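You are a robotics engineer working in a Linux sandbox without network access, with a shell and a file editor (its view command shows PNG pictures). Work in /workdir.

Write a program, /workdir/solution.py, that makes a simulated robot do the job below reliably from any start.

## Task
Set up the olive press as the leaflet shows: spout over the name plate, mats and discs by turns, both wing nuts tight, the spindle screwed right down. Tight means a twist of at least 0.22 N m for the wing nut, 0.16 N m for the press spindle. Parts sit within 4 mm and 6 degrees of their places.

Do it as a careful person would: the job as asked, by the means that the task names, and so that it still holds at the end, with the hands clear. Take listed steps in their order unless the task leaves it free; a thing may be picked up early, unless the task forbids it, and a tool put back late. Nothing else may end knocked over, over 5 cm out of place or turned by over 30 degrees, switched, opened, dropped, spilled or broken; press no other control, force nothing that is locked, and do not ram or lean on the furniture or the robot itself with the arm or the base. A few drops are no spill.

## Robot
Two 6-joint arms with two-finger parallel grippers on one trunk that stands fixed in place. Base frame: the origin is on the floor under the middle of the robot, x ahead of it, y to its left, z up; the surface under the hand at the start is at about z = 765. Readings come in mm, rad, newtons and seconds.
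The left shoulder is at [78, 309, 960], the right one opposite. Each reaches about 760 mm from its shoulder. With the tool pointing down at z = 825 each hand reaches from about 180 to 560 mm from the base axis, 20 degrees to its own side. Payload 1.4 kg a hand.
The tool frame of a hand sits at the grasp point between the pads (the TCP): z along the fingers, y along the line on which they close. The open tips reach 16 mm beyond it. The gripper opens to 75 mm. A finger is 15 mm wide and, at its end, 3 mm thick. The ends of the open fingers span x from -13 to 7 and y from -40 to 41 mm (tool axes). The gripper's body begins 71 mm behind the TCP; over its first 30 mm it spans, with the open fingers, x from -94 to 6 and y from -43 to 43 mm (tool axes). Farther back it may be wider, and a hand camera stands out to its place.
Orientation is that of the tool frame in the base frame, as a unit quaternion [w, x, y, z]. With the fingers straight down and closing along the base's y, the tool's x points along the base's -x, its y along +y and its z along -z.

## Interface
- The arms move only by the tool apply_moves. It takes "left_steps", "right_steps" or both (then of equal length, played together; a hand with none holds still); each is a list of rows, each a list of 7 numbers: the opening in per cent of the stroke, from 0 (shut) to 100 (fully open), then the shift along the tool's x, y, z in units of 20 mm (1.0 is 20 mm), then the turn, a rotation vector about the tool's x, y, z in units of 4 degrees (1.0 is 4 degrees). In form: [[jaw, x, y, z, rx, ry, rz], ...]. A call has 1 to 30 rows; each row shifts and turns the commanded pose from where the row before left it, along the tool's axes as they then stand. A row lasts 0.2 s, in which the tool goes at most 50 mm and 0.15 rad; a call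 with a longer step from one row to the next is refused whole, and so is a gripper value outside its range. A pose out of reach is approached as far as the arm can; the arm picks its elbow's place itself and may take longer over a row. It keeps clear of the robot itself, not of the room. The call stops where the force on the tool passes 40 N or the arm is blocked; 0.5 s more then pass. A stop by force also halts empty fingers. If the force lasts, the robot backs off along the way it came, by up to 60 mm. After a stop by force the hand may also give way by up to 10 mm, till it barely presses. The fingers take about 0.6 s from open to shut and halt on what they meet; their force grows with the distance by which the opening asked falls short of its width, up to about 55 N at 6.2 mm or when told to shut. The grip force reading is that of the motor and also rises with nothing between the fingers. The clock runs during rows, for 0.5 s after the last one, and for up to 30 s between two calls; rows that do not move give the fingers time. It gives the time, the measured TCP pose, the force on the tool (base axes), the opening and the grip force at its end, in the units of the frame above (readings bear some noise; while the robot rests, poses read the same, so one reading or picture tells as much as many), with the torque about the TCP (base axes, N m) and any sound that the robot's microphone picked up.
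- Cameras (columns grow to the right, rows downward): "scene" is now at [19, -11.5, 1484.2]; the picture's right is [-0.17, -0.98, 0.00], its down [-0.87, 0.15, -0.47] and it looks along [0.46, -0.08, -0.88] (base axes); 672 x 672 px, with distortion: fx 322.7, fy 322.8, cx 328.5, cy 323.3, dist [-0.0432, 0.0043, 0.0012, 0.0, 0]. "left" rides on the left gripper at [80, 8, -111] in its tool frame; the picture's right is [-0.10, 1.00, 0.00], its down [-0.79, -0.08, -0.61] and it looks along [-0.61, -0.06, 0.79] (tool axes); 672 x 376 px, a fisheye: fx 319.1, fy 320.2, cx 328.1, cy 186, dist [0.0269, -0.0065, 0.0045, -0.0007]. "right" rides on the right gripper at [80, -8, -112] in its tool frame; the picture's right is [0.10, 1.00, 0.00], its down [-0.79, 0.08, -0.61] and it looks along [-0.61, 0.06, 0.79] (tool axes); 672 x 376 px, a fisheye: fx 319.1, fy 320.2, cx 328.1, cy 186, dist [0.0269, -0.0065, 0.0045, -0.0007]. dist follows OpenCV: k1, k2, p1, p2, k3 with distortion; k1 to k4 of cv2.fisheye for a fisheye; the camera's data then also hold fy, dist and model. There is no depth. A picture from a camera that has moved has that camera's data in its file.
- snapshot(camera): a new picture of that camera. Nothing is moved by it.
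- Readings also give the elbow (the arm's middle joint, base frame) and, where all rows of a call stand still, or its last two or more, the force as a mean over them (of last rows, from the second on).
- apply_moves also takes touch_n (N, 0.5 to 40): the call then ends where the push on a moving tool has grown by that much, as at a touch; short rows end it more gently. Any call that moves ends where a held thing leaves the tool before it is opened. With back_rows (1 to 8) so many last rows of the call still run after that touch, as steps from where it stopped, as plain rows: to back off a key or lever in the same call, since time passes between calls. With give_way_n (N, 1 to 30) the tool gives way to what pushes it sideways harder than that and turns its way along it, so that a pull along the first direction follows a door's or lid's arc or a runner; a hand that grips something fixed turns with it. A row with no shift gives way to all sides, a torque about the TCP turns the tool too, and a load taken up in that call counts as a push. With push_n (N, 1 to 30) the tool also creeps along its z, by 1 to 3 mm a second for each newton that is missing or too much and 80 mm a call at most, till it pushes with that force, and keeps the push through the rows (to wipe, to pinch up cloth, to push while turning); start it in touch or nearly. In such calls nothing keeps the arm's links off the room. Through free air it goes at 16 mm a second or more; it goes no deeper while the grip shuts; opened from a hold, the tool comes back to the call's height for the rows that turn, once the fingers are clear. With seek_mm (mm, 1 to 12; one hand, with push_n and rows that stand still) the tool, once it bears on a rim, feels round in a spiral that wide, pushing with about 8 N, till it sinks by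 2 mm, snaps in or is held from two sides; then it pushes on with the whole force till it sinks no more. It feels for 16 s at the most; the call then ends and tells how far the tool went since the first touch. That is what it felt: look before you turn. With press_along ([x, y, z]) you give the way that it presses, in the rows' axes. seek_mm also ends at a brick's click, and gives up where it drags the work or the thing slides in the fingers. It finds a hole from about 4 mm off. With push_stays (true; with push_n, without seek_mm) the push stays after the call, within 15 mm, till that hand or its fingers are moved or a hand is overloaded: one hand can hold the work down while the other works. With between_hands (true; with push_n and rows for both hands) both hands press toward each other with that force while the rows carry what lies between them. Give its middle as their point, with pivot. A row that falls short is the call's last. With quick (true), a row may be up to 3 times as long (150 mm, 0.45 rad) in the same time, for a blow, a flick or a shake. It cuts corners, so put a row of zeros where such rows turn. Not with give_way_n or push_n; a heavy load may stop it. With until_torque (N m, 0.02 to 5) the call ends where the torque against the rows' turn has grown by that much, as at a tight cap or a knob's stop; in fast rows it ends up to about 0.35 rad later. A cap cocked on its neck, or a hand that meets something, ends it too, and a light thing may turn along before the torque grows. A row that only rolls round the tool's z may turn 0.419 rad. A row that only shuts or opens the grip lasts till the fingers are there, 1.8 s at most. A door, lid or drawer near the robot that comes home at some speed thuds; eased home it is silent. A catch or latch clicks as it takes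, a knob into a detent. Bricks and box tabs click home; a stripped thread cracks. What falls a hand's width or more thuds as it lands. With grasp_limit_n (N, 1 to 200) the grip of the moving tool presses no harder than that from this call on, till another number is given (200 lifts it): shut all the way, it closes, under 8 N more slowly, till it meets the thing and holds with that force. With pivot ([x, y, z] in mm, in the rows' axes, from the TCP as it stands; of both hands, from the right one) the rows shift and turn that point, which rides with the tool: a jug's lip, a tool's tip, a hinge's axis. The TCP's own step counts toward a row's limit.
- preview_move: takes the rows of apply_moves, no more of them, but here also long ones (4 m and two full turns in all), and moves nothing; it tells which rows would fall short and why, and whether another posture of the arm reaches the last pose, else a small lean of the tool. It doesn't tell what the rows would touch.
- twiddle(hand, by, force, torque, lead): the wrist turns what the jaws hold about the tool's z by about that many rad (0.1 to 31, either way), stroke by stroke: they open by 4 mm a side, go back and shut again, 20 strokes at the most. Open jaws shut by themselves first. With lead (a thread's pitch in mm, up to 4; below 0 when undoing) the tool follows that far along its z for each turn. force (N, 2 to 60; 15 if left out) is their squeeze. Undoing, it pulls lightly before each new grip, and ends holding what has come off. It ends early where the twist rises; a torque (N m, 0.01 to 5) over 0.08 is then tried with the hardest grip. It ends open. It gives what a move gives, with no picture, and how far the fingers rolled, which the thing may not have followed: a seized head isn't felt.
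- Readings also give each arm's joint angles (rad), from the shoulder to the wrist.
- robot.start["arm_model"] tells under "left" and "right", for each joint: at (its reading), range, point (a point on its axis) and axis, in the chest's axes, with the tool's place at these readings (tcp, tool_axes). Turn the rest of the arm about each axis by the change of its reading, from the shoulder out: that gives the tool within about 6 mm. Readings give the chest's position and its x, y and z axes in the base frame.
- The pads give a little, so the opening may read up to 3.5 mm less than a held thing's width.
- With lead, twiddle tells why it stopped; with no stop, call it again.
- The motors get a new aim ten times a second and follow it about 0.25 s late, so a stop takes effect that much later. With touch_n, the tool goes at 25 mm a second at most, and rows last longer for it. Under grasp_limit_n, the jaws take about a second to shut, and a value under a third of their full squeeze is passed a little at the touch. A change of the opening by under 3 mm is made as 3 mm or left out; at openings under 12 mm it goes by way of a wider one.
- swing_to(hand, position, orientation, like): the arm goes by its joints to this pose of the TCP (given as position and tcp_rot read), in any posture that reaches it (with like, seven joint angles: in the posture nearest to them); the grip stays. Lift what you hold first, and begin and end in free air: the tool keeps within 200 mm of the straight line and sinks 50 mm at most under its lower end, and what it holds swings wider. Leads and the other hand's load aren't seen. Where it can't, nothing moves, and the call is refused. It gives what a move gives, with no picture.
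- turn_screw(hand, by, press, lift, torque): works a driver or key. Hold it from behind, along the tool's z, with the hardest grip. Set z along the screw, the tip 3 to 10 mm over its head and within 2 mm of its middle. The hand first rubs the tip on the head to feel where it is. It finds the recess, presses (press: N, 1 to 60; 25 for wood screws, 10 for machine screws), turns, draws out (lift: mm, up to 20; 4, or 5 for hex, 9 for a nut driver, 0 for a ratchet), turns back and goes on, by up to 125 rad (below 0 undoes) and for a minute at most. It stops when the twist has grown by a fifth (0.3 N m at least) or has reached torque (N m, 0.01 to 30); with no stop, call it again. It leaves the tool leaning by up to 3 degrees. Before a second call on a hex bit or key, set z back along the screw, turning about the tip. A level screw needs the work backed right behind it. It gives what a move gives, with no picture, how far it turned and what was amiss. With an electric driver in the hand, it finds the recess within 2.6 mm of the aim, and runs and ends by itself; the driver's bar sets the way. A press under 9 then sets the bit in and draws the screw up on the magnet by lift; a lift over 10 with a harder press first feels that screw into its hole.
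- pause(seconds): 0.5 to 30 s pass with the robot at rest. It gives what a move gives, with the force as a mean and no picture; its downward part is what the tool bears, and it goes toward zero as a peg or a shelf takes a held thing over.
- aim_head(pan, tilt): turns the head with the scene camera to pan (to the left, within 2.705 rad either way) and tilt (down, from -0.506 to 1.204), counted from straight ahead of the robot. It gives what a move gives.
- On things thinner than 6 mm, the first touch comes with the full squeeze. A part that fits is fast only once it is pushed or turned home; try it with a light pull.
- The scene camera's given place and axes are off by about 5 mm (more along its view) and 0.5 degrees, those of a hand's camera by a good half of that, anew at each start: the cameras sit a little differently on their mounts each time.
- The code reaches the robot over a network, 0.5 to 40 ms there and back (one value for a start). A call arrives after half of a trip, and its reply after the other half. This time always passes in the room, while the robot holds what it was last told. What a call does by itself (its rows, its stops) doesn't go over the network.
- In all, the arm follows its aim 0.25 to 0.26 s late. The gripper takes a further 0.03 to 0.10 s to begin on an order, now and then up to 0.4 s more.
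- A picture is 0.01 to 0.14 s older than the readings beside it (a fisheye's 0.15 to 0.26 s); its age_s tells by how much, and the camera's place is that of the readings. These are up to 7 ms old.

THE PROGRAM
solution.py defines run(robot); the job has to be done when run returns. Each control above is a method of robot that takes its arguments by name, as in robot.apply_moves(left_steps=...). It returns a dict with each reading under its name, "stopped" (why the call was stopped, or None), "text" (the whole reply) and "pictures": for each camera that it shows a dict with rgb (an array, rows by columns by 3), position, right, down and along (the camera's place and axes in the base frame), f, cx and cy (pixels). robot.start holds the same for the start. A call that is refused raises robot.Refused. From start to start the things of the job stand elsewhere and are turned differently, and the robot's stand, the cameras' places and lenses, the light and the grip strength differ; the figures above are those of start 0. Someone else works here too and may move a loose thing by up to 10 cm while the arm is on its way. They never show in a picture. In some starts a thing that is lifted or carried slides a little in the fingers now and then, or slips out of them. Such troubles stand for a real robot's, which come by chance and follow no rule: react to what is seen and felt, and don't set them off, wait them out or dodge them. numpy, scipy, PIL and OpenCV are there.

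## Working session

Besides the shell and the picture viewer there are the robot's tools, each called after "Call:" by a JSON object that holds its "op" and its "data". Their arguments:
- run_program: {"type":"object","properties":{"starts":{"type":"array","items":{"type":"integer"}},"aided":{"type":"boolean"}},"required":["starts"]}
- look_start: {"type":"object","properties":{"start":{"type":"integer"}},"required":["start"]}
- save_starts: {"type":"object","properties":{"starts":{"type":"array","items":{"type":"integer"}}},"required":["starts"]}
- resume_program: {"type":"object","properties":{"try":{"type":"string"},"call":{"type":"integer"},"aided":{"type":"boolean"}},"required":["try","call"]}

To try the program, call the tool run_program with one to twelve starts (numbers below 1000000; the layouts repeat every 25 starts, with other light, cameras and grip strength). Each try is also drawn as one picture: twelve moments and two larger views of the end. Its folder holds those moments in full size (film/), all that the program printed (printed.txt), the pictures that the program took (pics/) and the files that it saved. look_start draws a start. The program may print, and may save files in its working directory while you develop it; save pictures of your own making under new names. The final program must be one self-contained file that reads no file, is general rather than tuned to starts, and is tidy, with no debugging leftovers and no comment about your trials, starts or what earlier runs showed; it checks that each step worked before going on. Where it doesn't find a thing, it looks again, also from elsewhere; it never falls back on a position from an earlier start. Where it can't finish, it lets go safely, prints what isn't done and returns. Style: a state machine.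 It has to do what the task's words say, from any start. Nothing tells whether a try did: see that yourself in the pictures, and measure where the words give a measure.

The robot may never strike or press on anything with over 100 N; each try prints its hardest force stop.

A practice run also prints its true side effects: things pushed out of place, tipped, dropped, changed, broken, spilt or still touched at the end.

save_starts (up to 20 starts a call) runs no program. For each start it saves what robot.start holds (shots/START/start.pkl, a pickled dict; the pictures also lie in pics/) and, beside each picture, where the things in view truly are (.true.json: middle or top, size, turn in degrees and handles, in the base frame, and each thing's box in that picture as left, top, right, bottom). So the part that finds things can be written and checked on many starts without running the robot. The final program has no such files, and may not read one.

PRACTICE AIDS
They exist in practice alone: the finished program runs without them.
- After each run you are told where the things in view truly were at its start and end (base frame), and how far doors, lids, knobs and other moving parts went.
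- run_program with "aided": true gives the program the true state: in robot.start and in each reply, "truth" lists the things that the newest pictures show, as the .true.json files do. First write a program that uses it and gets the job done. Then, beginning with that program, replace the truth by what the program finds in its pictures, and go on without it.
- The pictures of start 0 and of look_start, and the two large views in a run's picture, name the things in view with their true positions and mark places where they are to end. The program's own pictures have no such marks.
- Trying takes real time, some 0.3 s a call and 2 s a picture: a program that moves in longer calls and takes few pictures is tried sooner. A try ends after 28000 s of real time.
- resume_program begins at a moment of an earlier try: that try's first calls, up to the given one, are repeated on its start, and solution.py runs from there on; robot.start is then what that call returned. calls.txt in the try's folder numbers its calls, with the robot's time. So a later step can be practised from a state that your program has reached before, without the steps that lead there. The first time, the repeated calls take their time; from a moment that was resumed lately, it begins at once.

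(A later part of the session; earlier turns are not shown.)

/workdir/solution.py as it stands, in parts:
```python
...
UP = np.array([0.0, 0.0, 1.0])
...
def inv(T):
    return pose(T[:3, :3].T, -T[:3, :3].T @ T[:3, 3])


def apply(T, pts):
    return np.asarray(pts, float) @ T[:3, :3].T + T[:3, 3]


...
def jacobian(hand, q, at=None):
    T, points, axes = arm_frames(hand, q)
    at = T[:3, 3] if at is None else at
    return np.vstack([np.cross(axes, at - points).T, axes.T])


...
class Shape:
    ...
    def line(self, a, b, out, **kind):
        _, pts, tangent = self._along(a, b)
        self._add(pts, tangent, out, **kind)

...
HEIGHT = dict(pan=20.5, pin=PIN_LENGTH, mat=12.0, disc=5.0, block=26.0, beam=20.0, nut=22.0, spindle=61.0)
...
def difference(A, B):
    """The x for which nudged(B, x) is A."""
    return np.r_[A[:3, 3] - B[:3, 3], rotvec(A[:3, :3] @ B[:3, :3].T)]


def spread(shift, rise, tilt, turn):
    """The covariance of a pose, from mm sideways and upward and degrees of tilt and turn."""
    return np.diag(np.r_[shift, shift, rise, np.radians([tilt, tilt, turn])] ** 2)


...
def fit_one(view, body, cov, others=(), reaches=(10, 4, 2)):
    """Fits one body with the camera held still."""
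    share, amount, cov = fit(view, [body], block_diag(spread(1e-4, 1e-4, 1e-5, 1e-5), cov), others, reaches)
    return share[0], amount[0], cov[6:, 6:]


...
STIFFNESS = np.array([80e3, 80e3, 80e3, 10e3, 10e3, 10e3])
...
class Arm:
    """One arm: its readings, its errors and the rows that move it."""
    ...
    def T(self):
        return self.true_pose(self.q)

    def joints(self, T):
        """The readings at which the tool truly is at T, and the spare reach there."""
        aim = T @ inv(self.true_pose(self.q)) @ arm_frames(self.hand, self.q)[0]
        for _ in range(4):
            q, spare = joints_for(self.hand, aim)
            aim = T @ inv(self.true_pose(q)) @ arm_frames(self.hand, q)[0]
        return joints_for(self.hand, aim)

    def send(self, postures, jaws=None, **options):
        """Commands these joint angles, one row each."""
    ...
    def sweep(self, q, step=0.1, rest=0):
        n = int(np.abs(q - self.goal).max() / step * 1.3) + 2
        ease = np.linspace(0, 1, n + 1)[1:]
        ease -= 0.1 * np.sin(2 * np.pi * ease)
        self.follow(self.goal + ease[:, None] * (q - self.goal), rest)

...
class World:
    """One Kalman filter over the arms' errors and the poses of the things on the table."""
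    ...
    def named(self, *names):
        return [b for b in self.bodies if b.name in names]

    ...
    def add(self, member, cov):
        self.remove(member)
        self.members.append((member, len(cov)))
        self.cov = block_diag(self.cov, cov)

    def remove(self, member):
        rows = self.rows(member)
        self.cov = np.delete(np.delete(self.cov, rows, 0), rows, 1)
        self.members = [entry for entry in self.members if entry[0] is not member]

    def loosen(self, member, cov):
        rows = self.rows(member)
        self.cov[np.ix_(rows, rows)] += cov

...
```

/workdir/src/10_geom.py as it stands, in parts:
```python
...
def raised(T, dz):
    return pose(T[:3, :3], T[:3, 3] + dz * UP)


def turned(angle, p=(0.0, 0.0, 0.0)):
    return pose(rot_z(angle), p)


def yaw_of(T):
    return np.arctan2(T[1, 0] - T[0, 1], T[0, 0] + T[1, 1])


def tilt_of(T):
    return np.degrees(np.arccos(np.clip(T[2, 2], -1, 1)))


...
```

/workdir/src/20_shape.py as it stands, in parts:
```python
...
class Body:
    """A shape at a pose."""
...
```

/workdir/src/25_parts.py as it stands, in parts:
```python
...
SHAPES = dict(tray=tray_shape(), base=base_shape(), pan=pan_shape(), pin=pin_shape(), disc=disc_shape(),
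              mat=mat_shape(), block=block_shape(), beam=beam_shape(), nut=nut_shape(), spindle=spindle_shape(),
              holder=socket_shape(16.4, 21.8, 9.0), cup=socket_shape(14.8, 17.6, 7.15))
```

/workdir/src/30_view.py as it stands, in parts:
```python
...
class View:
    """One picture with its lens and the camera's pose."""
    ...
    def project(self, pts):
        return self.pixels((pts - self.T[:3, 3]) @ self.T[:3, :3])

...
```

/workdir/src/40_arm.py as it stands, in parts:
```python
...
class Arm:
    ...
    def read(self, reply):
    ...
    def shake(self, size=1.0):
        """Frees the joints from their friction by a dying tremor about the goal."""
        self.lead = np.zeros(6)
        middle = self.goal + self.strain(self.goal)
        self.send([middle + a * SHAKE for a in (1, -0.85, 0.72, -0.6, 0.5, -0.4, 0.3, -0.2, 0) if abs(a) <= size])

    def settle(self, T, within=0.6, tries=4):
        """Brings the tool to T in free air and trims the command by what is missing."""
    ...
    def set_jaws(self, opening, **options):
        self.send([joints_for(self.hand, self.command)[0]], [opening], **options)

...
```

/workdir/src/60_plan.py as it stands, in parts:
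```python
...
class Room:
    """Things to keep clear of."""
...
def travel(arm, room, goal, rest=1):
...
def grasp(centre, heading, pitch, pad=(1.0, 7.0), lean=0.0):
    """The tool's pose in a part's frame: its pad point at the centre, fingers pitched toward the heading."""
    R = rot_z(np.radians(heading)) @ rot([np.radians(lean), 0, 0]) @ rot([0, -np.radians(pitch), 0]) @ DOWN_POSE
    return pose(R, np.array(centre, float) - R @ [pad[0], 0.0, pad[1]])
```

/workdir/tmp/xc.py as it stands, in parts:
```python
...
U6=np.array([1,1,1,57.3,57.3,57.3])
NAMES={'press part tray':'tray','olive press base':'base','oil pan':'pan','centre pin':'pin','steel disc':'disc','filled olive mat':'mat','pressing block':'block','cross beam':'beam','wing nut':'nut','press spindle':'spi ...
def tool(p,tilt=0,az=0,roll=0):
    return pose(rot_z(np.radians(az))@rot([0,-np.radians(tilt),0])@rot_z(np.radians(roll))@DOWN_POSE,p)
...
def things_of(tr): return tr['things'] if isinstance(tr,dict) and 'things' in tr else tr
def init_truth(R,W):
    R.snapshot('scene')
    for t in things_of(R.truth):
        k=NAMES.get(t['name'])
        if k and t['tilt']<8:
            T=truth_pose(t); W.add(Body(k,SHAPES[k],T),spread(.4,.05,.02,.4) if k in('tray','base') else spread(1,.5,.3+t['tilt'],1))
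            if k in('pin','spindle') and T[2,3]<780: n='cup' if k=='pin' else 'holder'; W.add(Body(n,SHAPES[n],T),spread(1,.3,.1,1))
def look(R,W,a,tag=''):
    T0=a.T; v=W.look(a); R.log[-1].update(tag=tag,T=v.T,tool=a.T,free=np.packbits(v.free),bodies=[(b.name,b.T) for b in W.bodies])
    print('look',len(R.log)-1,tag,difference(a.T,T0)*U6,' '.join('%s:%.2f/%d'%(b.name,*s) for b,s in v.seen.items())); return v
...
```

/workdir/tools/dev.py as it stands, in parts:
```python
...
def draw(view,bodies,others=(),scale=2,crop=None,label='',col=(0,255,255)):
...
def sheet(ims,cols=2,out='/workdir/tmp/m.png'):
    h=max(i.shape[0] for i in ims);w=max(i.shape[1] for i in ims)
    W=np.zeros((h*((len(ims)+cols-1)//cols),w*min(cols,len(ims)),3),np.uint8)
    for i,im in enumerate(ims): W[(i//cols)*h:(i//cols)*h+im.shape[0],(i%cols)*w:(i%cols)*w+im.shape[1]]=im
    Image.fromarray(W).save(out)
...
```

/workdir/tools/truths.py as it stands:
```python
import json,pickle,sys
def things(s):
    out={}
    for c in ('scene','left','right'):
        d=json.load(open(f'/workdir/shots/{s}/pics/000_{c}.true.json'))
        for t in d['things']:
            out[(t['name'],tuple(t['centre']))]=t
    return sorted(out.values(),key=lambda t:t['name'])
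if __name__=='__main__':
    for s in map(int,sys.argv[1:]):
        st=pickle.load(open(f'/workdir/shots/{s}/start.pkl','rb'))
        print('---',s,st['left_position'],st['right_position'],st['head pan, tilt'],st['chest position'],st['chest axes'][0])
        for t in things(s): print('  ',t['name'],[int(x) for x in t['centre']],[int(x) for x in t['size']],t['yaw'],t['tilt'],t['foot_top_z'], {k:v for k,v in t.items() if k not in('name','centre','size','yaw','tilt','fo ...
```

```bash
cd /workdir && cat >> tmp/xc.py <<'E'
def tr(R,name):
    return [(t['centre'],t['yaw'],t['tilt'],t['foot_top_z']) for t in things_of(R.truth or []) if NAMES.get(t['name'])==name]
def see_held(R,W,a,tag='held',cov=None):
    v=look(R,W,a,tag); T=a.T; b=a.held; v.T=T@a.mount; b.T=T@a.grip
    J=block_diag(T[:3,:3],T[:3,:3]); L=np.eye(6); L[:3,3:]=np.cross(np.eye(3),b.p-apply(T,[1,0,7])).T
    cov=L@J@np.diag(np.r_[2,.7,2,np.radians([2,4,2])]**2)@J.T@L.T
    sh,am,c=fit_one(v,b,cov,W.bodies,(14,8,4,2,2)); d=difference(b.T,T@a.grip)*U6; a.grip=inv(T)@b.T
    R.log[-1].update(T=v.T,bodies=R.log[-1]['bodies']+[(b.name,b.T)])
    print('  held',b.name,'%.2f/%d'%(sh,am),'moved',d,'sd',np.sqrt(np.diag(c))*U6,'at',b.p,'tilt %.1f'%tilt_of(b.T),min(tr(R,b.name),key=lambda t:np.linalg.norm(t[0]-b.p),default=None)); return v
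def pick(R,W,a,b,G,width,force,weight,spare=8,lift=25,above=18):
    room=Room(W.bodies); a.set_jaws(min(75,width+spare))
    travel(a,room,raised(b.T@G,above+25)); W.loosen(b,spread(1,.3,.3,1)); look(R,W,a,'pre '+b.name); T=turned(yaw_of(b.T),b.p)@G
    a.line(raised(T,above)); a.settle(raised(T,above)); a.line(T,4); a.shake(.6); print(' at',b.name,difference(a.T,T)*U6,a.opening)
    a.set_jaws(0,grasp_limit_n=force); print(' closed',a.opening,R.last[a.hand+'_gripper_force'],difference(a.T,T)*U6)
    a.grip=inv(a.T)@b.T; c=apply(a.grip,apply(G,[1,0,7])); a.grip[1,3]-=c[1]; a.held=b; a.weight=weight; W.remove(b)
    a.line(raised(T,lift),4); a.shake(); e=difference(a.T,raised(T,lift))*U6; j=jacobian(a.hand,a.q)[2]/STIFFNESS
    print(' lifted',e,a.opening,'weight',weight+(a.goal-a.q)@j/(j@j)); see_held(R,W,a)
def upright(a,p,heading=None,yaw=None):
    if yaw is None: y=a.grip[1,:3]; yaw=np.radians(heading)-np.arctan2(-y[0],y[1])
    return turned(yaw,p)@inv(a.grip)
def where(a): return (a.T@a.grip)[:3,3]
def release(R,W,a,opening,up=15):
    b=a.held; b.T=a.T@a.grip; a.weight=0; a.send([a.goal+a.lead]*2,[opening]*2); a.set_jaws(opening); a.held=None; a.grip=np.eye(4); W.add(b,spread(2,4,3,2)); a.line(raised(a.aim,up),4,rest=1); look(R,W,a,'put '+b.name)
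    B=W.named('base')[0]; print(' put',b.name,apply(inv(B.T),b.p),'tilt %.1f'%tilt_of(b.T),min(tr(R,b.name),key=lambda t:np.linalg.norm(t[0]-b.p),default=None))
def place(R,W,a,spot,entry,final,hover=10,**k):
    travel(a,Room(W.bodies),upright(a,spot()+(entry+hover+4)*UP,**k)); a.settle(upright(a,spot()+(entry+hover)*UP,**k),tries=2); see_held(R,W,a,'hover'); a.settle(upright(a,spot()+(entry+hover*.6)*UP,**k))
    for z in (entry+1,entry-3,entry-7,final+2,final-3):
        if z<final-3: continue
        a.line(upright(a,spot()+z*UP,**k),3); print('  z',z,where(a)-spot(),end=''); a.shake(.6); print(where(a)-spot(),a.force)
def start(R):
    A={h:Arm(R,h) for h in('right','left')}; W=World(A.values()); r,l=A['right'],A['left']
    go=lambda a,T:a.sweep(a.joints(T)[0],rest=1)
    go(r,PARK['right']); go(l,PARK['left']); init_truth(R,W)
    for a,P in((r,([400,-300,960],[450,-200,980])),(l,([400,250,960],[420,150,980]))):
        for p in P: go(a,tool(p,15,-15*np.sign(p[1]))); look(R,W,a)
    return W,r,l
PARK={'right':tool([250,-480,990]),'left':tool([270,450,990])}
E
cat > tmp/x12.py <<'E'
def main(R):
    W,r,l=start(R); travel(r,Room(W.bodies),PARK['right']); B=W.named('base')[0]
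    pan=W.named('pan')[0]; pick(R,W,l,pan,grasp((0,0,15),-10,35,(1,7)),60,40,2,spare=7,above=20)
    place(R,W,l,lambda:B.p,38,33,yaw=yaw_of(B.T)); release(R,W,l,66,25)
    G=lambda b,z,az,t,pad=(1,7):grasp((0,0,z),az-np.degrees(yaw_of(b.T)),t,pad)
    pin=W.named('pin')[0]; pick(R,W,l,pin,G(pin,52,-20,35,(-2,5)),12,30,.6,spare=16,above=35)
    place(R,W,l,lambda:pan.p,14,3,heading=-12); release(R,W,l,30,35)
    M=sorted(W.named('mat'),key=lambda b:-b.p[1]); D=W.named('disc'); z=14
    for b in (M[1],D[0],M[0],D[1],M[2],W.named('block')[0]):
        a=l if b.p[1]>0 else r; s=1 if a is r else -1; H=HEIGHT[b.name]
        if b is M[2]: travel(l,Room(W.bodies),PARK['left'])
        pick(R,W,a,b,G(b,{'mat':9.5,'disc':4,'block':15}[b.name],s*15,35),60 if H<20 else 56,25,{'mat':.3,'disc':1,'block':.5}[b.name],spare=13,above=20)
        top=lambda:apply(pin.T,[0,0,72]); e=top()[2]-pan.p[2]
        place(R,W,a,lambda:top()-e*UP,e,z+(8 if b.name=='disc' else 2),heading=s*10); release(R,W,a,68,20); z+=H; print('pin',pin.p,tilt_of(pin.T),tr(R,'pin'))
    print('calls',R.n); pickle.dump((W.cov,[(m.hand,{k:v for k,v in m.__dict__.items() if k!='robot'}) if isinstance(m,Arm) else (m.name,m.T) for m,_ in W.members]),open('state.pkl','wb'))
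E
cat src/*.py tmp/xc.py tmp/x12.py > solution.py; python tools/truths.py 2 7 8 10| grep -E "^---|beam|block|nut|spindle"
```

```text
--- 2 [276.5, 443.2, 1018.0] [295.5, -156.4, 998.1] [-0.061, 1.019] [0.3, 0.1, 960.1] [1.0, -0.0004, 0.0]
   cross beam [313, -327, 791] [194, 32, 20] 77.0 0 [781.0, 801.0] 
   press spindle [531, -250, 803] [91, 24, 61] -81.0 0 [773.0, 834.0] 
   pressing block [616, -320, 778] [56, 56, 26] -175.0 0 [765.0, 791.0] 
   wing nut [389, -307, 784] [41, 21, 22] 91.0 0 [773.0, 795.0] 
   wing nut [485, -406, 784] [41, 21, 22] 167.0 0 [773.0, 795.0] 
--- 7 [277.9, 438.4, 995.9] [298.9, -153.7, 997.3] [-0.211, 1.11] [-0.2, 0.0, 960.1] [1.0, -0.0004, 0.0]
   cross beam [350, -352, 790] [194, 32, 20] 92.0 5 [778.0, 803.0] 
   press spindle [531, -250, 803] [91, 24, 61] -81.0 0 [773.0, 834.0] 
   pressing block [529, -357, 786] [56, 56, 26] -91.0 0 [773.0, 799.0] 
   wing nut [424, -294, 784] [41, 21, 22] 4.0 0 [773.0, 795.0] 
   wing nut [464, -409, 784] [41, 21, 22] -90.0 2 [772.0, 796.0] 
--- 8 [280.4, 441.0, 996.5] [302.3, -142.2, 1022.2] [0.007, 1.035] [-0.1, -0.0, 959.9] [1.0, -0.0004, 0.0]
   cross beam [328, -279, 791] [194, 32, 20] 103.0 0 [781.0, 801.0] 
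   press spindle [531, -250, 803] [91, 24, 61] -81.0 0 [773.0, 834.0] 
   pressing block [529, -357, 786] [56, 56, 26] -91.0 0 [773.0, 799.0] 
   wing nut [415, -316, 784] [41, 21, 22] -21.0 0 [773.0, 795.0] 
   wing nut [467, -372, 784] [41, 21, 22] 108.0 0 [773.0, 795.0] 
--- 10 [281.5, 438.7, 1021.8] [302.7, -139.7, 997.1] [-0.099, 0.976] [-0.0, -0.1, 959.9] [1.0, -0.0004, 0.0]
   cross beam [340, -330, 791] [194, 32, 20] -81.0 0 [781.0, 801.0] 
   press spindle [531, -250, 803] [91, 24, 61] -81.0 0 [773.0, 834.0] 
   pressing block [529, -357, 786] [56, 56, 26] -91.0 0 [773.0, 799.0] 
   wing nut [415, -316, 784] [41, 21, 22] -21.0 0 [773.0, 795.0] 
   wing nut [419, -397, 784] [41, 21, 22] -126.0 0 [773.0, 795.0] 
```

Call:
{"op": "run_program", "data": {"starts": [10], "aided": true}}

```text
start 10: the program ran to its end; ended at 538 s after 312 calls; force stops 0; side effects: none; picture: runs/012_start10/film.png
truly, at the start (base frame, mm): olive press base middle [511.0, -60.0, 846.0], turned -90.0 degrees; oil pan middle [336.0, 235.0, 783.0], turned -24.0 degrees; centre pin middle [327.0, 129.0, 809.0], turned -94.0 degrees; steel disc middle [517.0, 122.0, 787.0], turned -94.0 degrees; filled olive mat middle [417.0, 128.0, 791.0], turned -94.0 degrees; steel disc middle [434.0, 227.0, 787.0], turned -94.0 degrees; filled olive mat middle [529.0, 221.0, 791.0], turned -94.0 degrees; filled olive mat middle [426.0, -238.0, 791.0], turned -91.0 degrees; cross beam middle [340.0, -330.0, 791.0], turned -81.0 degrees; pressing block middle [529.0, -357.0, 786.0], turned -91.0 degrees; wing nut middle [415.0, -316.0, 784.0], turned -21.0 degrees; wing nut middle [419.0, -397.0, 784.0], turned -126.0 degrees; press spindle middle [531.0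, -250.0, 803.0], turned -81.0 degrees; press part tray middle [430.0, -308.0, 780.0], turned -91.0 degrees; press part tray middle [427.0, 193.0, 778.0], turned -94.0 degrees; wire napkin holder middle [630.0, 545.0, 811.0], turned 166.0 degrees
truly, at the end (base frame, mm): olive press base middle [511.0, -60.0, 846.0], turned -90.0 degrees; oil pan middle [497.0, -62.0, 807.0], turned -83.0 degrees; centre pin middle [517.0, -59.0, 837.0], turned -95.0 degrees; steel disc middle [515.0, -60.0, 826.0], turned -84.0 degrees; filled olive mat middle [514.0, -60.0, 817.0], turned -90.0 degrees; steel disc middle [592.0, -68.0, 784.0], turned -120.0 degrees; filled olive mat middle [517.0, -59.0, 835.0], turned -87.0 degrees; filled olive mat middle [604.0, 124.0, 771.0], turned -107.0 degrees; cross beam middle [340.0, -330.0, 791.0], turned -81.0 degrees; pressing block middle [398.0, -25.0, 792.0], turned -55.0 degrees; wing nut middle [415.0, -316.0, 784.0], turned -21.0 degrees; press spindle middle [531.0, -250.0, 803.0], turned -81.0 degrees; olive press leaflet middle [726.0, -42.0, 898.0], turned -93.0 degrees; press part tray middle [430.0, -308.0, 780.0], turned -91.0 degrees; press part tray middle [427.0, 193.0, 778.0], turned -94.0 degrees; wire napkin holder middle [630.0, 545.0, 811.0], turned 166.0 degrees
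```

```bash
cd /workdir && cat runs/012*/log.txt | sed -E 's/^(look.{70}).*/\1/' | cut -c1-230
```

```text
look 1  [ 1.06  0.12  2.91 -3.08 -2.04 -0.38] base:0.67/177 tray:0.85/108 
look 2  [-1.16  0.4   0.05 -0.04 -0.07 -0.01] base:0.65/260 pan:0.62/62 pi
look 3  [ 0.19  0.24 -0.52 -0.27 -0.02  0.46] base:0.64/171 tray:0.55/60 t
look 4  [-0.19  0.69 -0.35  0.01  0.08  0.1 ] base:0.61/188 disc:0.67/45 m
look 5 pre pan [ 0.75 -0.73  0.05  0.08  0.23 -0.12] pan:0.69/254 pin:0.62
 at pan [ 0.3   0.41  3.71  0.16 -0.19 -0.33] 67.1
 closed 55.2 33.0 [ 0.34  0.36  2.55  0.17 -0.09 -0.14]
 lifted [-0.36  0.04  0.7  -0.03 -0.13 -0.16] 55.2 weight 1.7692406582875062
look 6 held [-0.02  1.1  -0.19  0.04  0.14  0.08] pin:0.67/11 disc:0.70/33
  held pan 0.59/237 moved [-2.35 -2.98 -0.11 -0.22 -0.15  1.78] sd [0.16 0.19 0.11 0.11 0.13 0.15] at [339.27 246.25 796.15] tilt 0.6 ([335.0, 232.0, 806.0], -14.0, 0, [796.0, 817.0])
look 7 hover [-1.38 -0.93 -0.64 -0.11  0.09 -0.27] base:0.52/215 disc:0.72
  held pan 0.61/236 moved [-0.13  0.12  0.22  0.02 -0.29  1.71] sd [0.22 0.1  0.11 0.13 0.1  0.14] at [511.79 -59.28 813.13] tilt 0.3 ([497.0, -62.0, 823.0], -82.0, 0, [812.0, 834.0])
  z 39 [ 0.26  0.35 39.34][ 1.95  0.75 40.75] [ 0.5 -0.3 -1.1]
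  z 35 [ 0.58 -0.15 37.07][ 1.88  0.4  38.24] [-1.2  1.2 -1.5]
  z 31 [ 1.22 -0.62 34.14][ 1.33 -0.83 34.9 ] [-2.1  1.1 -2.2]
  z 35 [ 2.58  0.86 39.5 ][ 1.15 -0.75 35.76] [-2.   2.7 -2.1]
  z 30 [-0.98 -3.51 34.31][ 1.2  -0.39 33.82] [-1.   0.6 -1.8]
look 8 put pan [-0.1  -0.83  0.01 -0.01 -0.08 -0.12] base:0.54/192 disc:0.
 put pan [ 0.23  0.24 32.41] tilt 0.2 ([496.0, -62.0, 807.0], -83.0, 0, [797.0, 818.0])
look 9 pre pin [-0.03  0.48 -1.05  0.15  0.08  0.23] base:0.70/112 pin:0.5
 at pin [-0.24  0.71  0.15  0.07  0.19 -0.01] 28.1
 closed 11.1 26.6 [-0.67 -0.23  0.33  0.11  0.17 -0.25]
 lifted [-0.25 -0.08  0.27 -0.13 -0.1  -0.09] 11.1 weight 0.41172872325342613
look 10 held [ 0.21  0.36  0.43 -0.07 -0.01  0.06] base:0.73/98 cup:0.46/5
  held pin 0.65/36 moved [-0.42  0.25 -1.22  0.07 -0.09  0.  ] sd [0.71 0.42 0.49 0.72 1.21 1.99] at [327.64 130.02 796.97] tilt 0.4 ([328.0, 130.0, 833.0], -94.0, 1, [797.0, 869.0])
look 11 hover [ 0.67  0.79 -0.13 -0.05  0.02 -0.09] base:0.61/253 disc:0.6
  held pin 0.66/36 moved [ 0.14 -0.14  0.24 -0.35 -0.41  0.02] sd [0.76 0.31 0.54 0.6  1.23 2.  ] at [511.41 -59.99 818.44] tilt 0.5 ([511.0, -60.0, 855.0], -86.0, 0, [819.0, 891.0])
  z 15 [-0.75 -1.76 16.16][ 1.29 -0.52 18.03] [ 1.5 -1.9 -0.1]
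  z 11 [ 0.56  0.52 11.78][ 1.23  0.52 13.39] [-0.5 -0.2 -0.6]
  z 7 [-0.76 -0.39  8.17][0.47 0.54 7.7 ] [ 0.1  0.5 -1.3]
  z 5 [0.82 1.54 4.2 ][ 1.03 -0.17  6.75] [-1.2  0.8 -0.5]
  z 0 [0.94 0.11 2.78][ 1.67 -0.21  3.57] [-1.   1.1  0.9]
look 12 put pin [ 0.24 -0.15  0.27  0.01 -0.03  0.05] base:0.60/256 disc:0
 put pin [ 0.6  -0.89 35.67] tilt 0.6 ([512.0, -61.0, 837.0], -86.0, 0, [801.0, 873.0])
look 13 pre mat [-0.49 -0.55 -0.12  0.03  0.   -0.04] base:0.67/127 disc:0
 at mat [ 0.46  0.84 -0.18 -0.03 -0.04  0.21] 72.7
 closed 58.0 20.5 [ 0.49  0.96 -0.18  0.06 -0.06  0.06]
 lifted [ 0.62 -0.79 -0.62 -0.   -0.05 -0.02] 58.0 weight 0.18687665765386424
look 14 held [ 0.42  0.84  0.3  -0.03 -0.02  0.12] base:0.65/124 disc:0.47
  held mat 0.37/139 moved [-0.7   0.04  0.23  0.29  0.39  0.01] sd [0.6  0.24 0.25 0.32 0.31 2.  ] at [417.64 128.65 810.28] tilt 0.4 ([418.0, 129.0, 817.0], -94.0, 0, [810.0, 823.0])
look 15 hover [-0.77 -0.67 -0.65  0.13  0.03 -0.17] base:0.61/243 disc:0.2
  held mat 0.48/140 moved [-0.84  0.49  0.44  0.07 -0.04 -0.04] sd [0.57 0.2  0.24 0.29 0.27 2.  ] at [509.88 -58.57 882.46] tilt 0.1 ([511.0, -59.0, 888.0], -89.0, 0, [881.0, 895.0])
  z 77.05055469286174 [-1.17 -2.95 79.64][-0.93 -1.71 78.88] [-4.  4. -1.]
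  z 73.05055469286174 [-0.65 -1.02 75.04][-0.76 -2.3  76.08] [ 6.9 -5.8  1.1]
  z 69.05055469286174 [-1.22 -1.94 70.6 ][ 0.09 -1.79 71.86] [ 0.8 -1.2 -0.6]
  z 18 [-0.39 -1.75 22.26][-0.06 -1.99 22.52] [-0.8  1.1  1.2]
  z 13 [-0.24 -1.84 17.52][-0.5  -2.13 15.11] [ 0.9 -1.3 -0.5]
look 16 put mat [ 1.3   1.03  0.59 -0.05 -0.06  0.13] base:0.50/184 disc:0
 put mat [-0.06 -1.87 47.05] tilt 0.8 ([512.0, -62.0, 817.0], -89.0, 0, [811.0, 824.0])
pin [510.71 -60.83 801.29] 0.8060685866207477 [([512.0, -61.0, 837.0], -86.0, 0, [801.0, 873.0])]
look 17 pre disc [-1.04  0.34  0.17 -0.14 -0.12  0.09] base:0.62/207 disc:
 at disc [-0.35 -1.64  1.19  0.26  0.01 -0.32] 72.9
 closed 57.3 21.3 [-0.27 -2.64  1.39  0.24 -0.12 -0.3 ]
 lifted [ 0.39 -0.04 -0.01  0.21  0.08  0.02] 56.8 weight 1.3159855905885285
look 18 held [-0.38 -1.17 -0.73  0.08 -0.04  0.01] base:0.56/203 mat:0.52/
  held disc 0.61/64 moved [-0.67  0.41  0.79  0.26  0.29 -0.01] sd [1.   0.38 0.47 0.38 0.42 2.  ] at [515.51 121.27 808.64] tilt 0.7 ([517.0, 120.0, 811.0], -89.0, 0, [808.0, 814.0])
look 19 hover [ 1.3   1.04  0.68 -0.05  0.17 -0.06] base:0.59/229 mat:0.58
  held disc 0.72/64 moved [-1.46  0.28  0.67 -0.16  0.53  0.  ] sd [0.96 0.3  0.45 0.37 0.38 2.  ] at [510.26 -58.22 884.01] tilt 0.7 ([513.0, -59.0, 886.0], -84.0, 1, [883.0, 888.0])
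  z 76.68071926450386 [-1.17 -0.6  76.55][-1.82 -1.06 75.72] [-0.9  1.1 -2.5]
  z 72.68071926450386 [-0.64  1.33 70.28][-1.08 -1.74 72.32] [ 1.3 -1.4 -1.4]
  z 68.68071926450386 [-0.88 -0.11 66.02][-0.26 -0.64 68.8 ] [ 4.5 -3.3  1.4]
  z 36.0 [-1.79 -0.33 35.89][-1.48 -0.67 35.15] [-1.1  0.  -0.7]
  z 31.0 [-0.1  -2.05 32.65][-0.16 -2.04 33.55] [-1.6  1.9 -0.6]
look 20 put disc [-0.52 -0.38 -0.81  0.05 -0.02 -0.06] base:0.53/188 mat:0
 put disc [ 0.75 -1.07 59.66] tilt 0.7 ([513.0, -62.0, 826.0], -83.0, 0, [824.0, 829.0])
pin [511.57 -61.11 801.05] 1.0174196568520917 [([512.0, -61.0, 837.0], -86.0, 1, [801.0, 873.0])]
look 21 pre mat [-0.57 -0.48  0.49 -0.02 -0.13 -0.02] base:0.58/134 mat:0.
 at mat [ 0.05 -0.26  0.86 -0.02 -0.04 -0.02] 72.7
 closed 58.0 21.0 [ 0.05 -0.26  0.86 -0.02 -0.04 -0.02]
 lifted [ 0.22 -1.28  0.27  0.11  0.01  0.03] 58.0 weight 0.43928058879678583
look 22 held [ 0.21  0.9  -0.44  0.   -0.02  0.06] base:0.57/120 tray:0.75
  held mat 0.41/141 moved [-0.58 -0.03  0.55  0.   -0.04  0.  ] sd [0.59 0.23 0.25 0.29 0.28 2.  ] at [528.52 221.39 809.55] tilt 0.3 ([529.0, 221.0, 816.0], -94.0, 0, [809.0, 822.0])
look 23 hover [ 0.6   0.3  -0.2   0.08  0.19 -0.02] base:0.62/220 mat:0.59
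  held mat 0.45/141 moved [-0.69  0.37  0.19  0.01  0.21 -0.03] sd [0.59 0.2  0.25 0.3  0.28 2.  ] at [509.93 -61.05 884.77] tilt 0.1 ([511.0, -61.0, 891.0], -89.0, 0, [884.0, 897.0])
  z 76.45023805851395 [-0.89  1.45 72.27][-0.99 -1.25 75.14] [ 0.7  0.  -0.9]
  z 72.45023805851395 [-0.03  1.05 69.33][-1.55  0.68 65.76] [-0.4  0.1  0. ]
  z 68.45023805851395 [ 0.34  2.03 62.76][-0.47 -0.22 68.06] [0.4 0.1 0. ]
  z 35.0 [-2.25  0.17 33.14][-1.21 -1.04 35.49] [ 1.6 -0.5 -0.3]
  z 30.0 [ 1.28  1.15 30.91][ 0.23 -0.11 31.07] [ 0.2 -0.5  0.3]
look 24 put mat [-0.08 -0.6   0.38 -0.01 -0.09 -0.02] base:0.56/191 mat:0.
 put mat [-0.46 -1.91 64.9 ] tilt 0.8 ([512.0, -62.0, 835.0], -88.0, 0, [829.0, 842.0])
pin [511.8  -61.21 800.9 ] 0.9106701462637153 [([512.0, -61.0, 837.0], -86.0, 0, [801.0, 873.0])]
look 25 pre disc [-0.16 -0.64 -0.16 -0.08  0.12  0.02] base:0.61/123 cup:0
 at disc [ 0.74 -0.92  0.87  0.01 -0.2  -0.1 ] 72.9
 closed 58.2 21.5 [ 0.74 -0.92  0.87  0.01 -0.2  -0.1 ]
 lifted [-0.07 -0.41  0.68  0.16 -0.28 -0.12] 58.2 weight 0.6663358715182018
look 26 held [ 0.05  0.94 -0.06  0.04  0.04  0.07] base:0.58/137 cup:0.70/
  held disc 0.65/65 moved [ 0.01  0.04 -0.1  -0.03  0.01 -0.01] sd [0.97 0.36 0.44 0.37 0.42 2.  ] at [432.59 228.94 809.83] tilt 0.9 ([433.0, 229.0, 812.0], -94.0, 0, [810.0, 815.0])
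look 27 hover [-0.37 -0.8   0.07  0.02 -0.08 -0.11] base:0.61/223 mat:0.59
  held disc 0.75/65 moved [-2.08  0.42  0.89 -0.09  0.88 -0.01] sd [0.94 0.28 0.44 0.34 0.37 2.  ] at [508.38 -60.18 880.15] tilt 1.1 ([511.0, -61.0, 881.0], -89.0, 1, [878.0, 884.0])
  z 76.315438677717 [ 0.02 -0.94 78.51][ 0.55 -1.36 80.84] [ 0.8 -2.1 -0.3]
  z 72.315438677717 [ 2.27  0.02 76.25][ 0.7  -1.93 76.73] [ 0.6 -1.5 -0.3]
  z 68.315438677717 [ 3.5  -2.49 75.48][ 3.99 -2.01 75.4 ] [-0.2 -0.3 -1.3]
  z 53.0 [ 9.98 -7.44 74.07][12.05 -6.4  73.83] [ 1.  -1.5  1.8]
  z 48.0 [14.7  -9.94 72.37][13.57 -9.77 73.08] [ 2.4 -1.9  3. ]
look 28 put disc [-0.39  0.19 -0.12  0.05 -0.1  -0.05] base:0.59/211 mat:0
 put disc [ 13.67 -10.21 105.59] tilt 4.9 ([514.0, -62.0, 826.0], -84.0, 0, [824.0, 829.0])
pin [511.82 -61.21 800.86] 0.7733069521450836 [([514.0, -63.0, 837.0], -90.0, 6, [801.0, 874.0])]
look 29 pre mat [-0.3  -0.22  0.13 -0.02  0.15  0.13] base:0.62/138 mat:0.
 at mat [ 1.12  0.33  0.8   0.04 -0.28 -0.2 ] 75.0
 closed 56.6 20.6 [ 0.99  1.19  0.81  0.06 -0.28  0.05]
 lifted [ 0.31  0.21  0.39  0.15 -0.05 -0.02] 56.6 weight 0.23094761898598754
look 30 held [ 0.02  0.05  0.08  0.12 -0.03 -0.04] base:0.60/129 block:0.6
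  held mat 0.48/135 moved [-0.91 -0.22  0.46  0.31  0.42  0.01] sd [0.61 0.24 0.26 0.3  0.29 2.  ] at [ 424.7  -238.28  810.39] tilt 0.7 ([426.0, -238.0, 816.0], -92.0, 0, [809.0, 823.0])
look 31 hover [-0.64  0.18 -1.42 -0.06 -0.23 -0.17] base:0.58/221 spindle:
  held mat 0.52/135 moved [-0.44 -0.22  0.08 -0.28  0.26  0.03] sd [0.64 0.2  0.25 0.3  0.27 1.99] at [509.57 -58.7  881.37] tilt 0.5 ([511.0, -59.0, 888.0], -97.0, 1, [881.0, 895.0])
  z 76.33255716698079 [ 0.42 -0.13 77.05][ 0.56 -1.82 76.38] [ 0.  -0.4  0.1]
  z 72.33255716698079 [ 1.52  0.65 74.78][ 2.39  0.48 75.95] [-1.5 -0.5 -0.1]
  z 68.33255716698079 [ 4.16  2.81 74.7 ][ 4.75  1.06 75.48] [-1.1  0.   0.5]
  z 52.0 [11.34  4.17 74.56][11.87  4.11 75.03] [-1.7 -1.6  3.3]
  z 47.0 [13.38  5.97 74.23][14.58  5.8  74.11] [-2.1 -0.8  4.8]
look 32 put mat [-0.56  1.18 -0.05 -0.12 -0.14  0.17] base:0.57/212 spindl
 put mat [ 14.73   5.34 106.61] tilt 4.6 ([506.0, -37.0, 871.0], -164.0, 90, [833.0, 908.0])
pin [511.97 -61.3  800.86] 0.7434899857640288 [([515.0, -61.0, 837.0], -96.0, 5, [801.0, 873.0])]
look 33 pre block [ 1.56 -0.01  0.16  0.16  0.03 -0.08] base:0.56/134 bloc
 at block [ 0.31 -0.82  1.6  -0.07 -0.09  0.01] 67.6
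 closed 54.7 21.1 [ 0.27 -2.26  1.29 -0.11  0.   -0.05]
 lifted [-0.58 -0.77  0.01  0.01  0.1   0.13] 54.7 weight 0.6643793644532716
look 34 held [-0.2   0.43 -0.49  0.05 -0.06  0.09] base:0.54/129 nut:0.24/
  held block 0.53/92 moved [ 0.67  0.2   0.23 -0.2   0.49  0.  ] sd [0.49 0.24 0.2  0.39 0.31 2.  ] at [ 529.43 -357.62  796.17] tilt 0.6 ([528.0, -357.0, 810.0], -91.0, 0, [797.0, 823.0])
look 35 hover [-0.87  0.48  0.47 -0.01  0.02  0.07] base:0.56/217 spindle:
  held block 0.53/91 moved [ 0.2  -0.21 -0.11  0.06 -0.06 -0.04] sd [0.54 0.22 0.21 0.39 0.31 2.  ] at [509.02 -58.16 883.54] tilt 0.1 ([507.0, -58.0, 897.0], -95.0, 1, [884.0, 911.0])
  z 76.29067393991534 [-0.41  0.5  77.46][-0.29  0.8  77.84] [-0.9  0.  -0.3]
  z 72.29067393991534 [ 0.24  0.14 74.3 ][ 0.96  0.1  74.12] [ 0.  -0.5 -1. ]
  z 68.29067393991534 [ 2.76  4.17 74.05][ 2.94  2.47 73.4 ] [-1.4 -0.5 -0.1]
  z 64.0 [ 5.86  4.23 73.41][ 6.66  2.99 73.91] [0.1 0.2 0.8]
  z 59.0 [ 6.78  5.34 72.15][ 7.71  4.09 73.17] [-1.  -0.5  0.8]
look 36 put block [-0.38  0.14 -0.2  -0.05  0.03 -0.03] base:0.57/219 spin
 put block [  8.2    3.46 105.65] tilt 2.5 ([398.0, -25.0, 792.0], -55.0, 88, [753.0, 832.0])
pin [512.01 -61.29 800.83] 0.6337554379703533 [([517.0, -59.0, 837.0], -95.0, 11, [800.0, 874.0])]
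calls 312
```

```bash
cd /workdir && cat > tools/lk.py <<'E'
# lk.py RUN i,i,i cols scale [radius [body]] : logged looks with overlay
exec(open('/workdir/tools/dev.py').read())
L=pickle.load(open(sorted(glob.glob('/workdir/runs/*%s*/log.pkl'%sys.argv[1]))[0],'rb')); ims=[]
for i in map(int,sys.argv[2].split(',')):
    d=L[i]; v=View(d['pic']); B=[]
    if 'T' in d:
        v.T=d['T']; v.free=np.unpackbits(d['free']).reshape(v.free.shape); B=[Body(n,SHAPES[n],T) for n,T in d['bodies']]
    crop=None
    if len(sys.argv)>5:
        p=apply(d['tool'],[0,0,15]) if 'tool' in d else np.array([480,-60,800.])
        if len(sys.argv)>6: p=min((b.p for b in B if b.name==sys.argv[6]),key=lambda q:np.linalg.norm(q-p))+10*UP
        crop=(v.project(p),float(sys.argv[5]))
    ims.append(draw(v,B if not os.environ.get('RAW') else [],scale=float(sys.argv[4]),crop=crop,label='%d %s'%(i,d.get('tag',''))))
sheet(ims,int(sys.argv[3]))
E
python tools/lk.py 012_ 6,7,11,15,27,35 3 1.9 125
```

```text
(no output)
```

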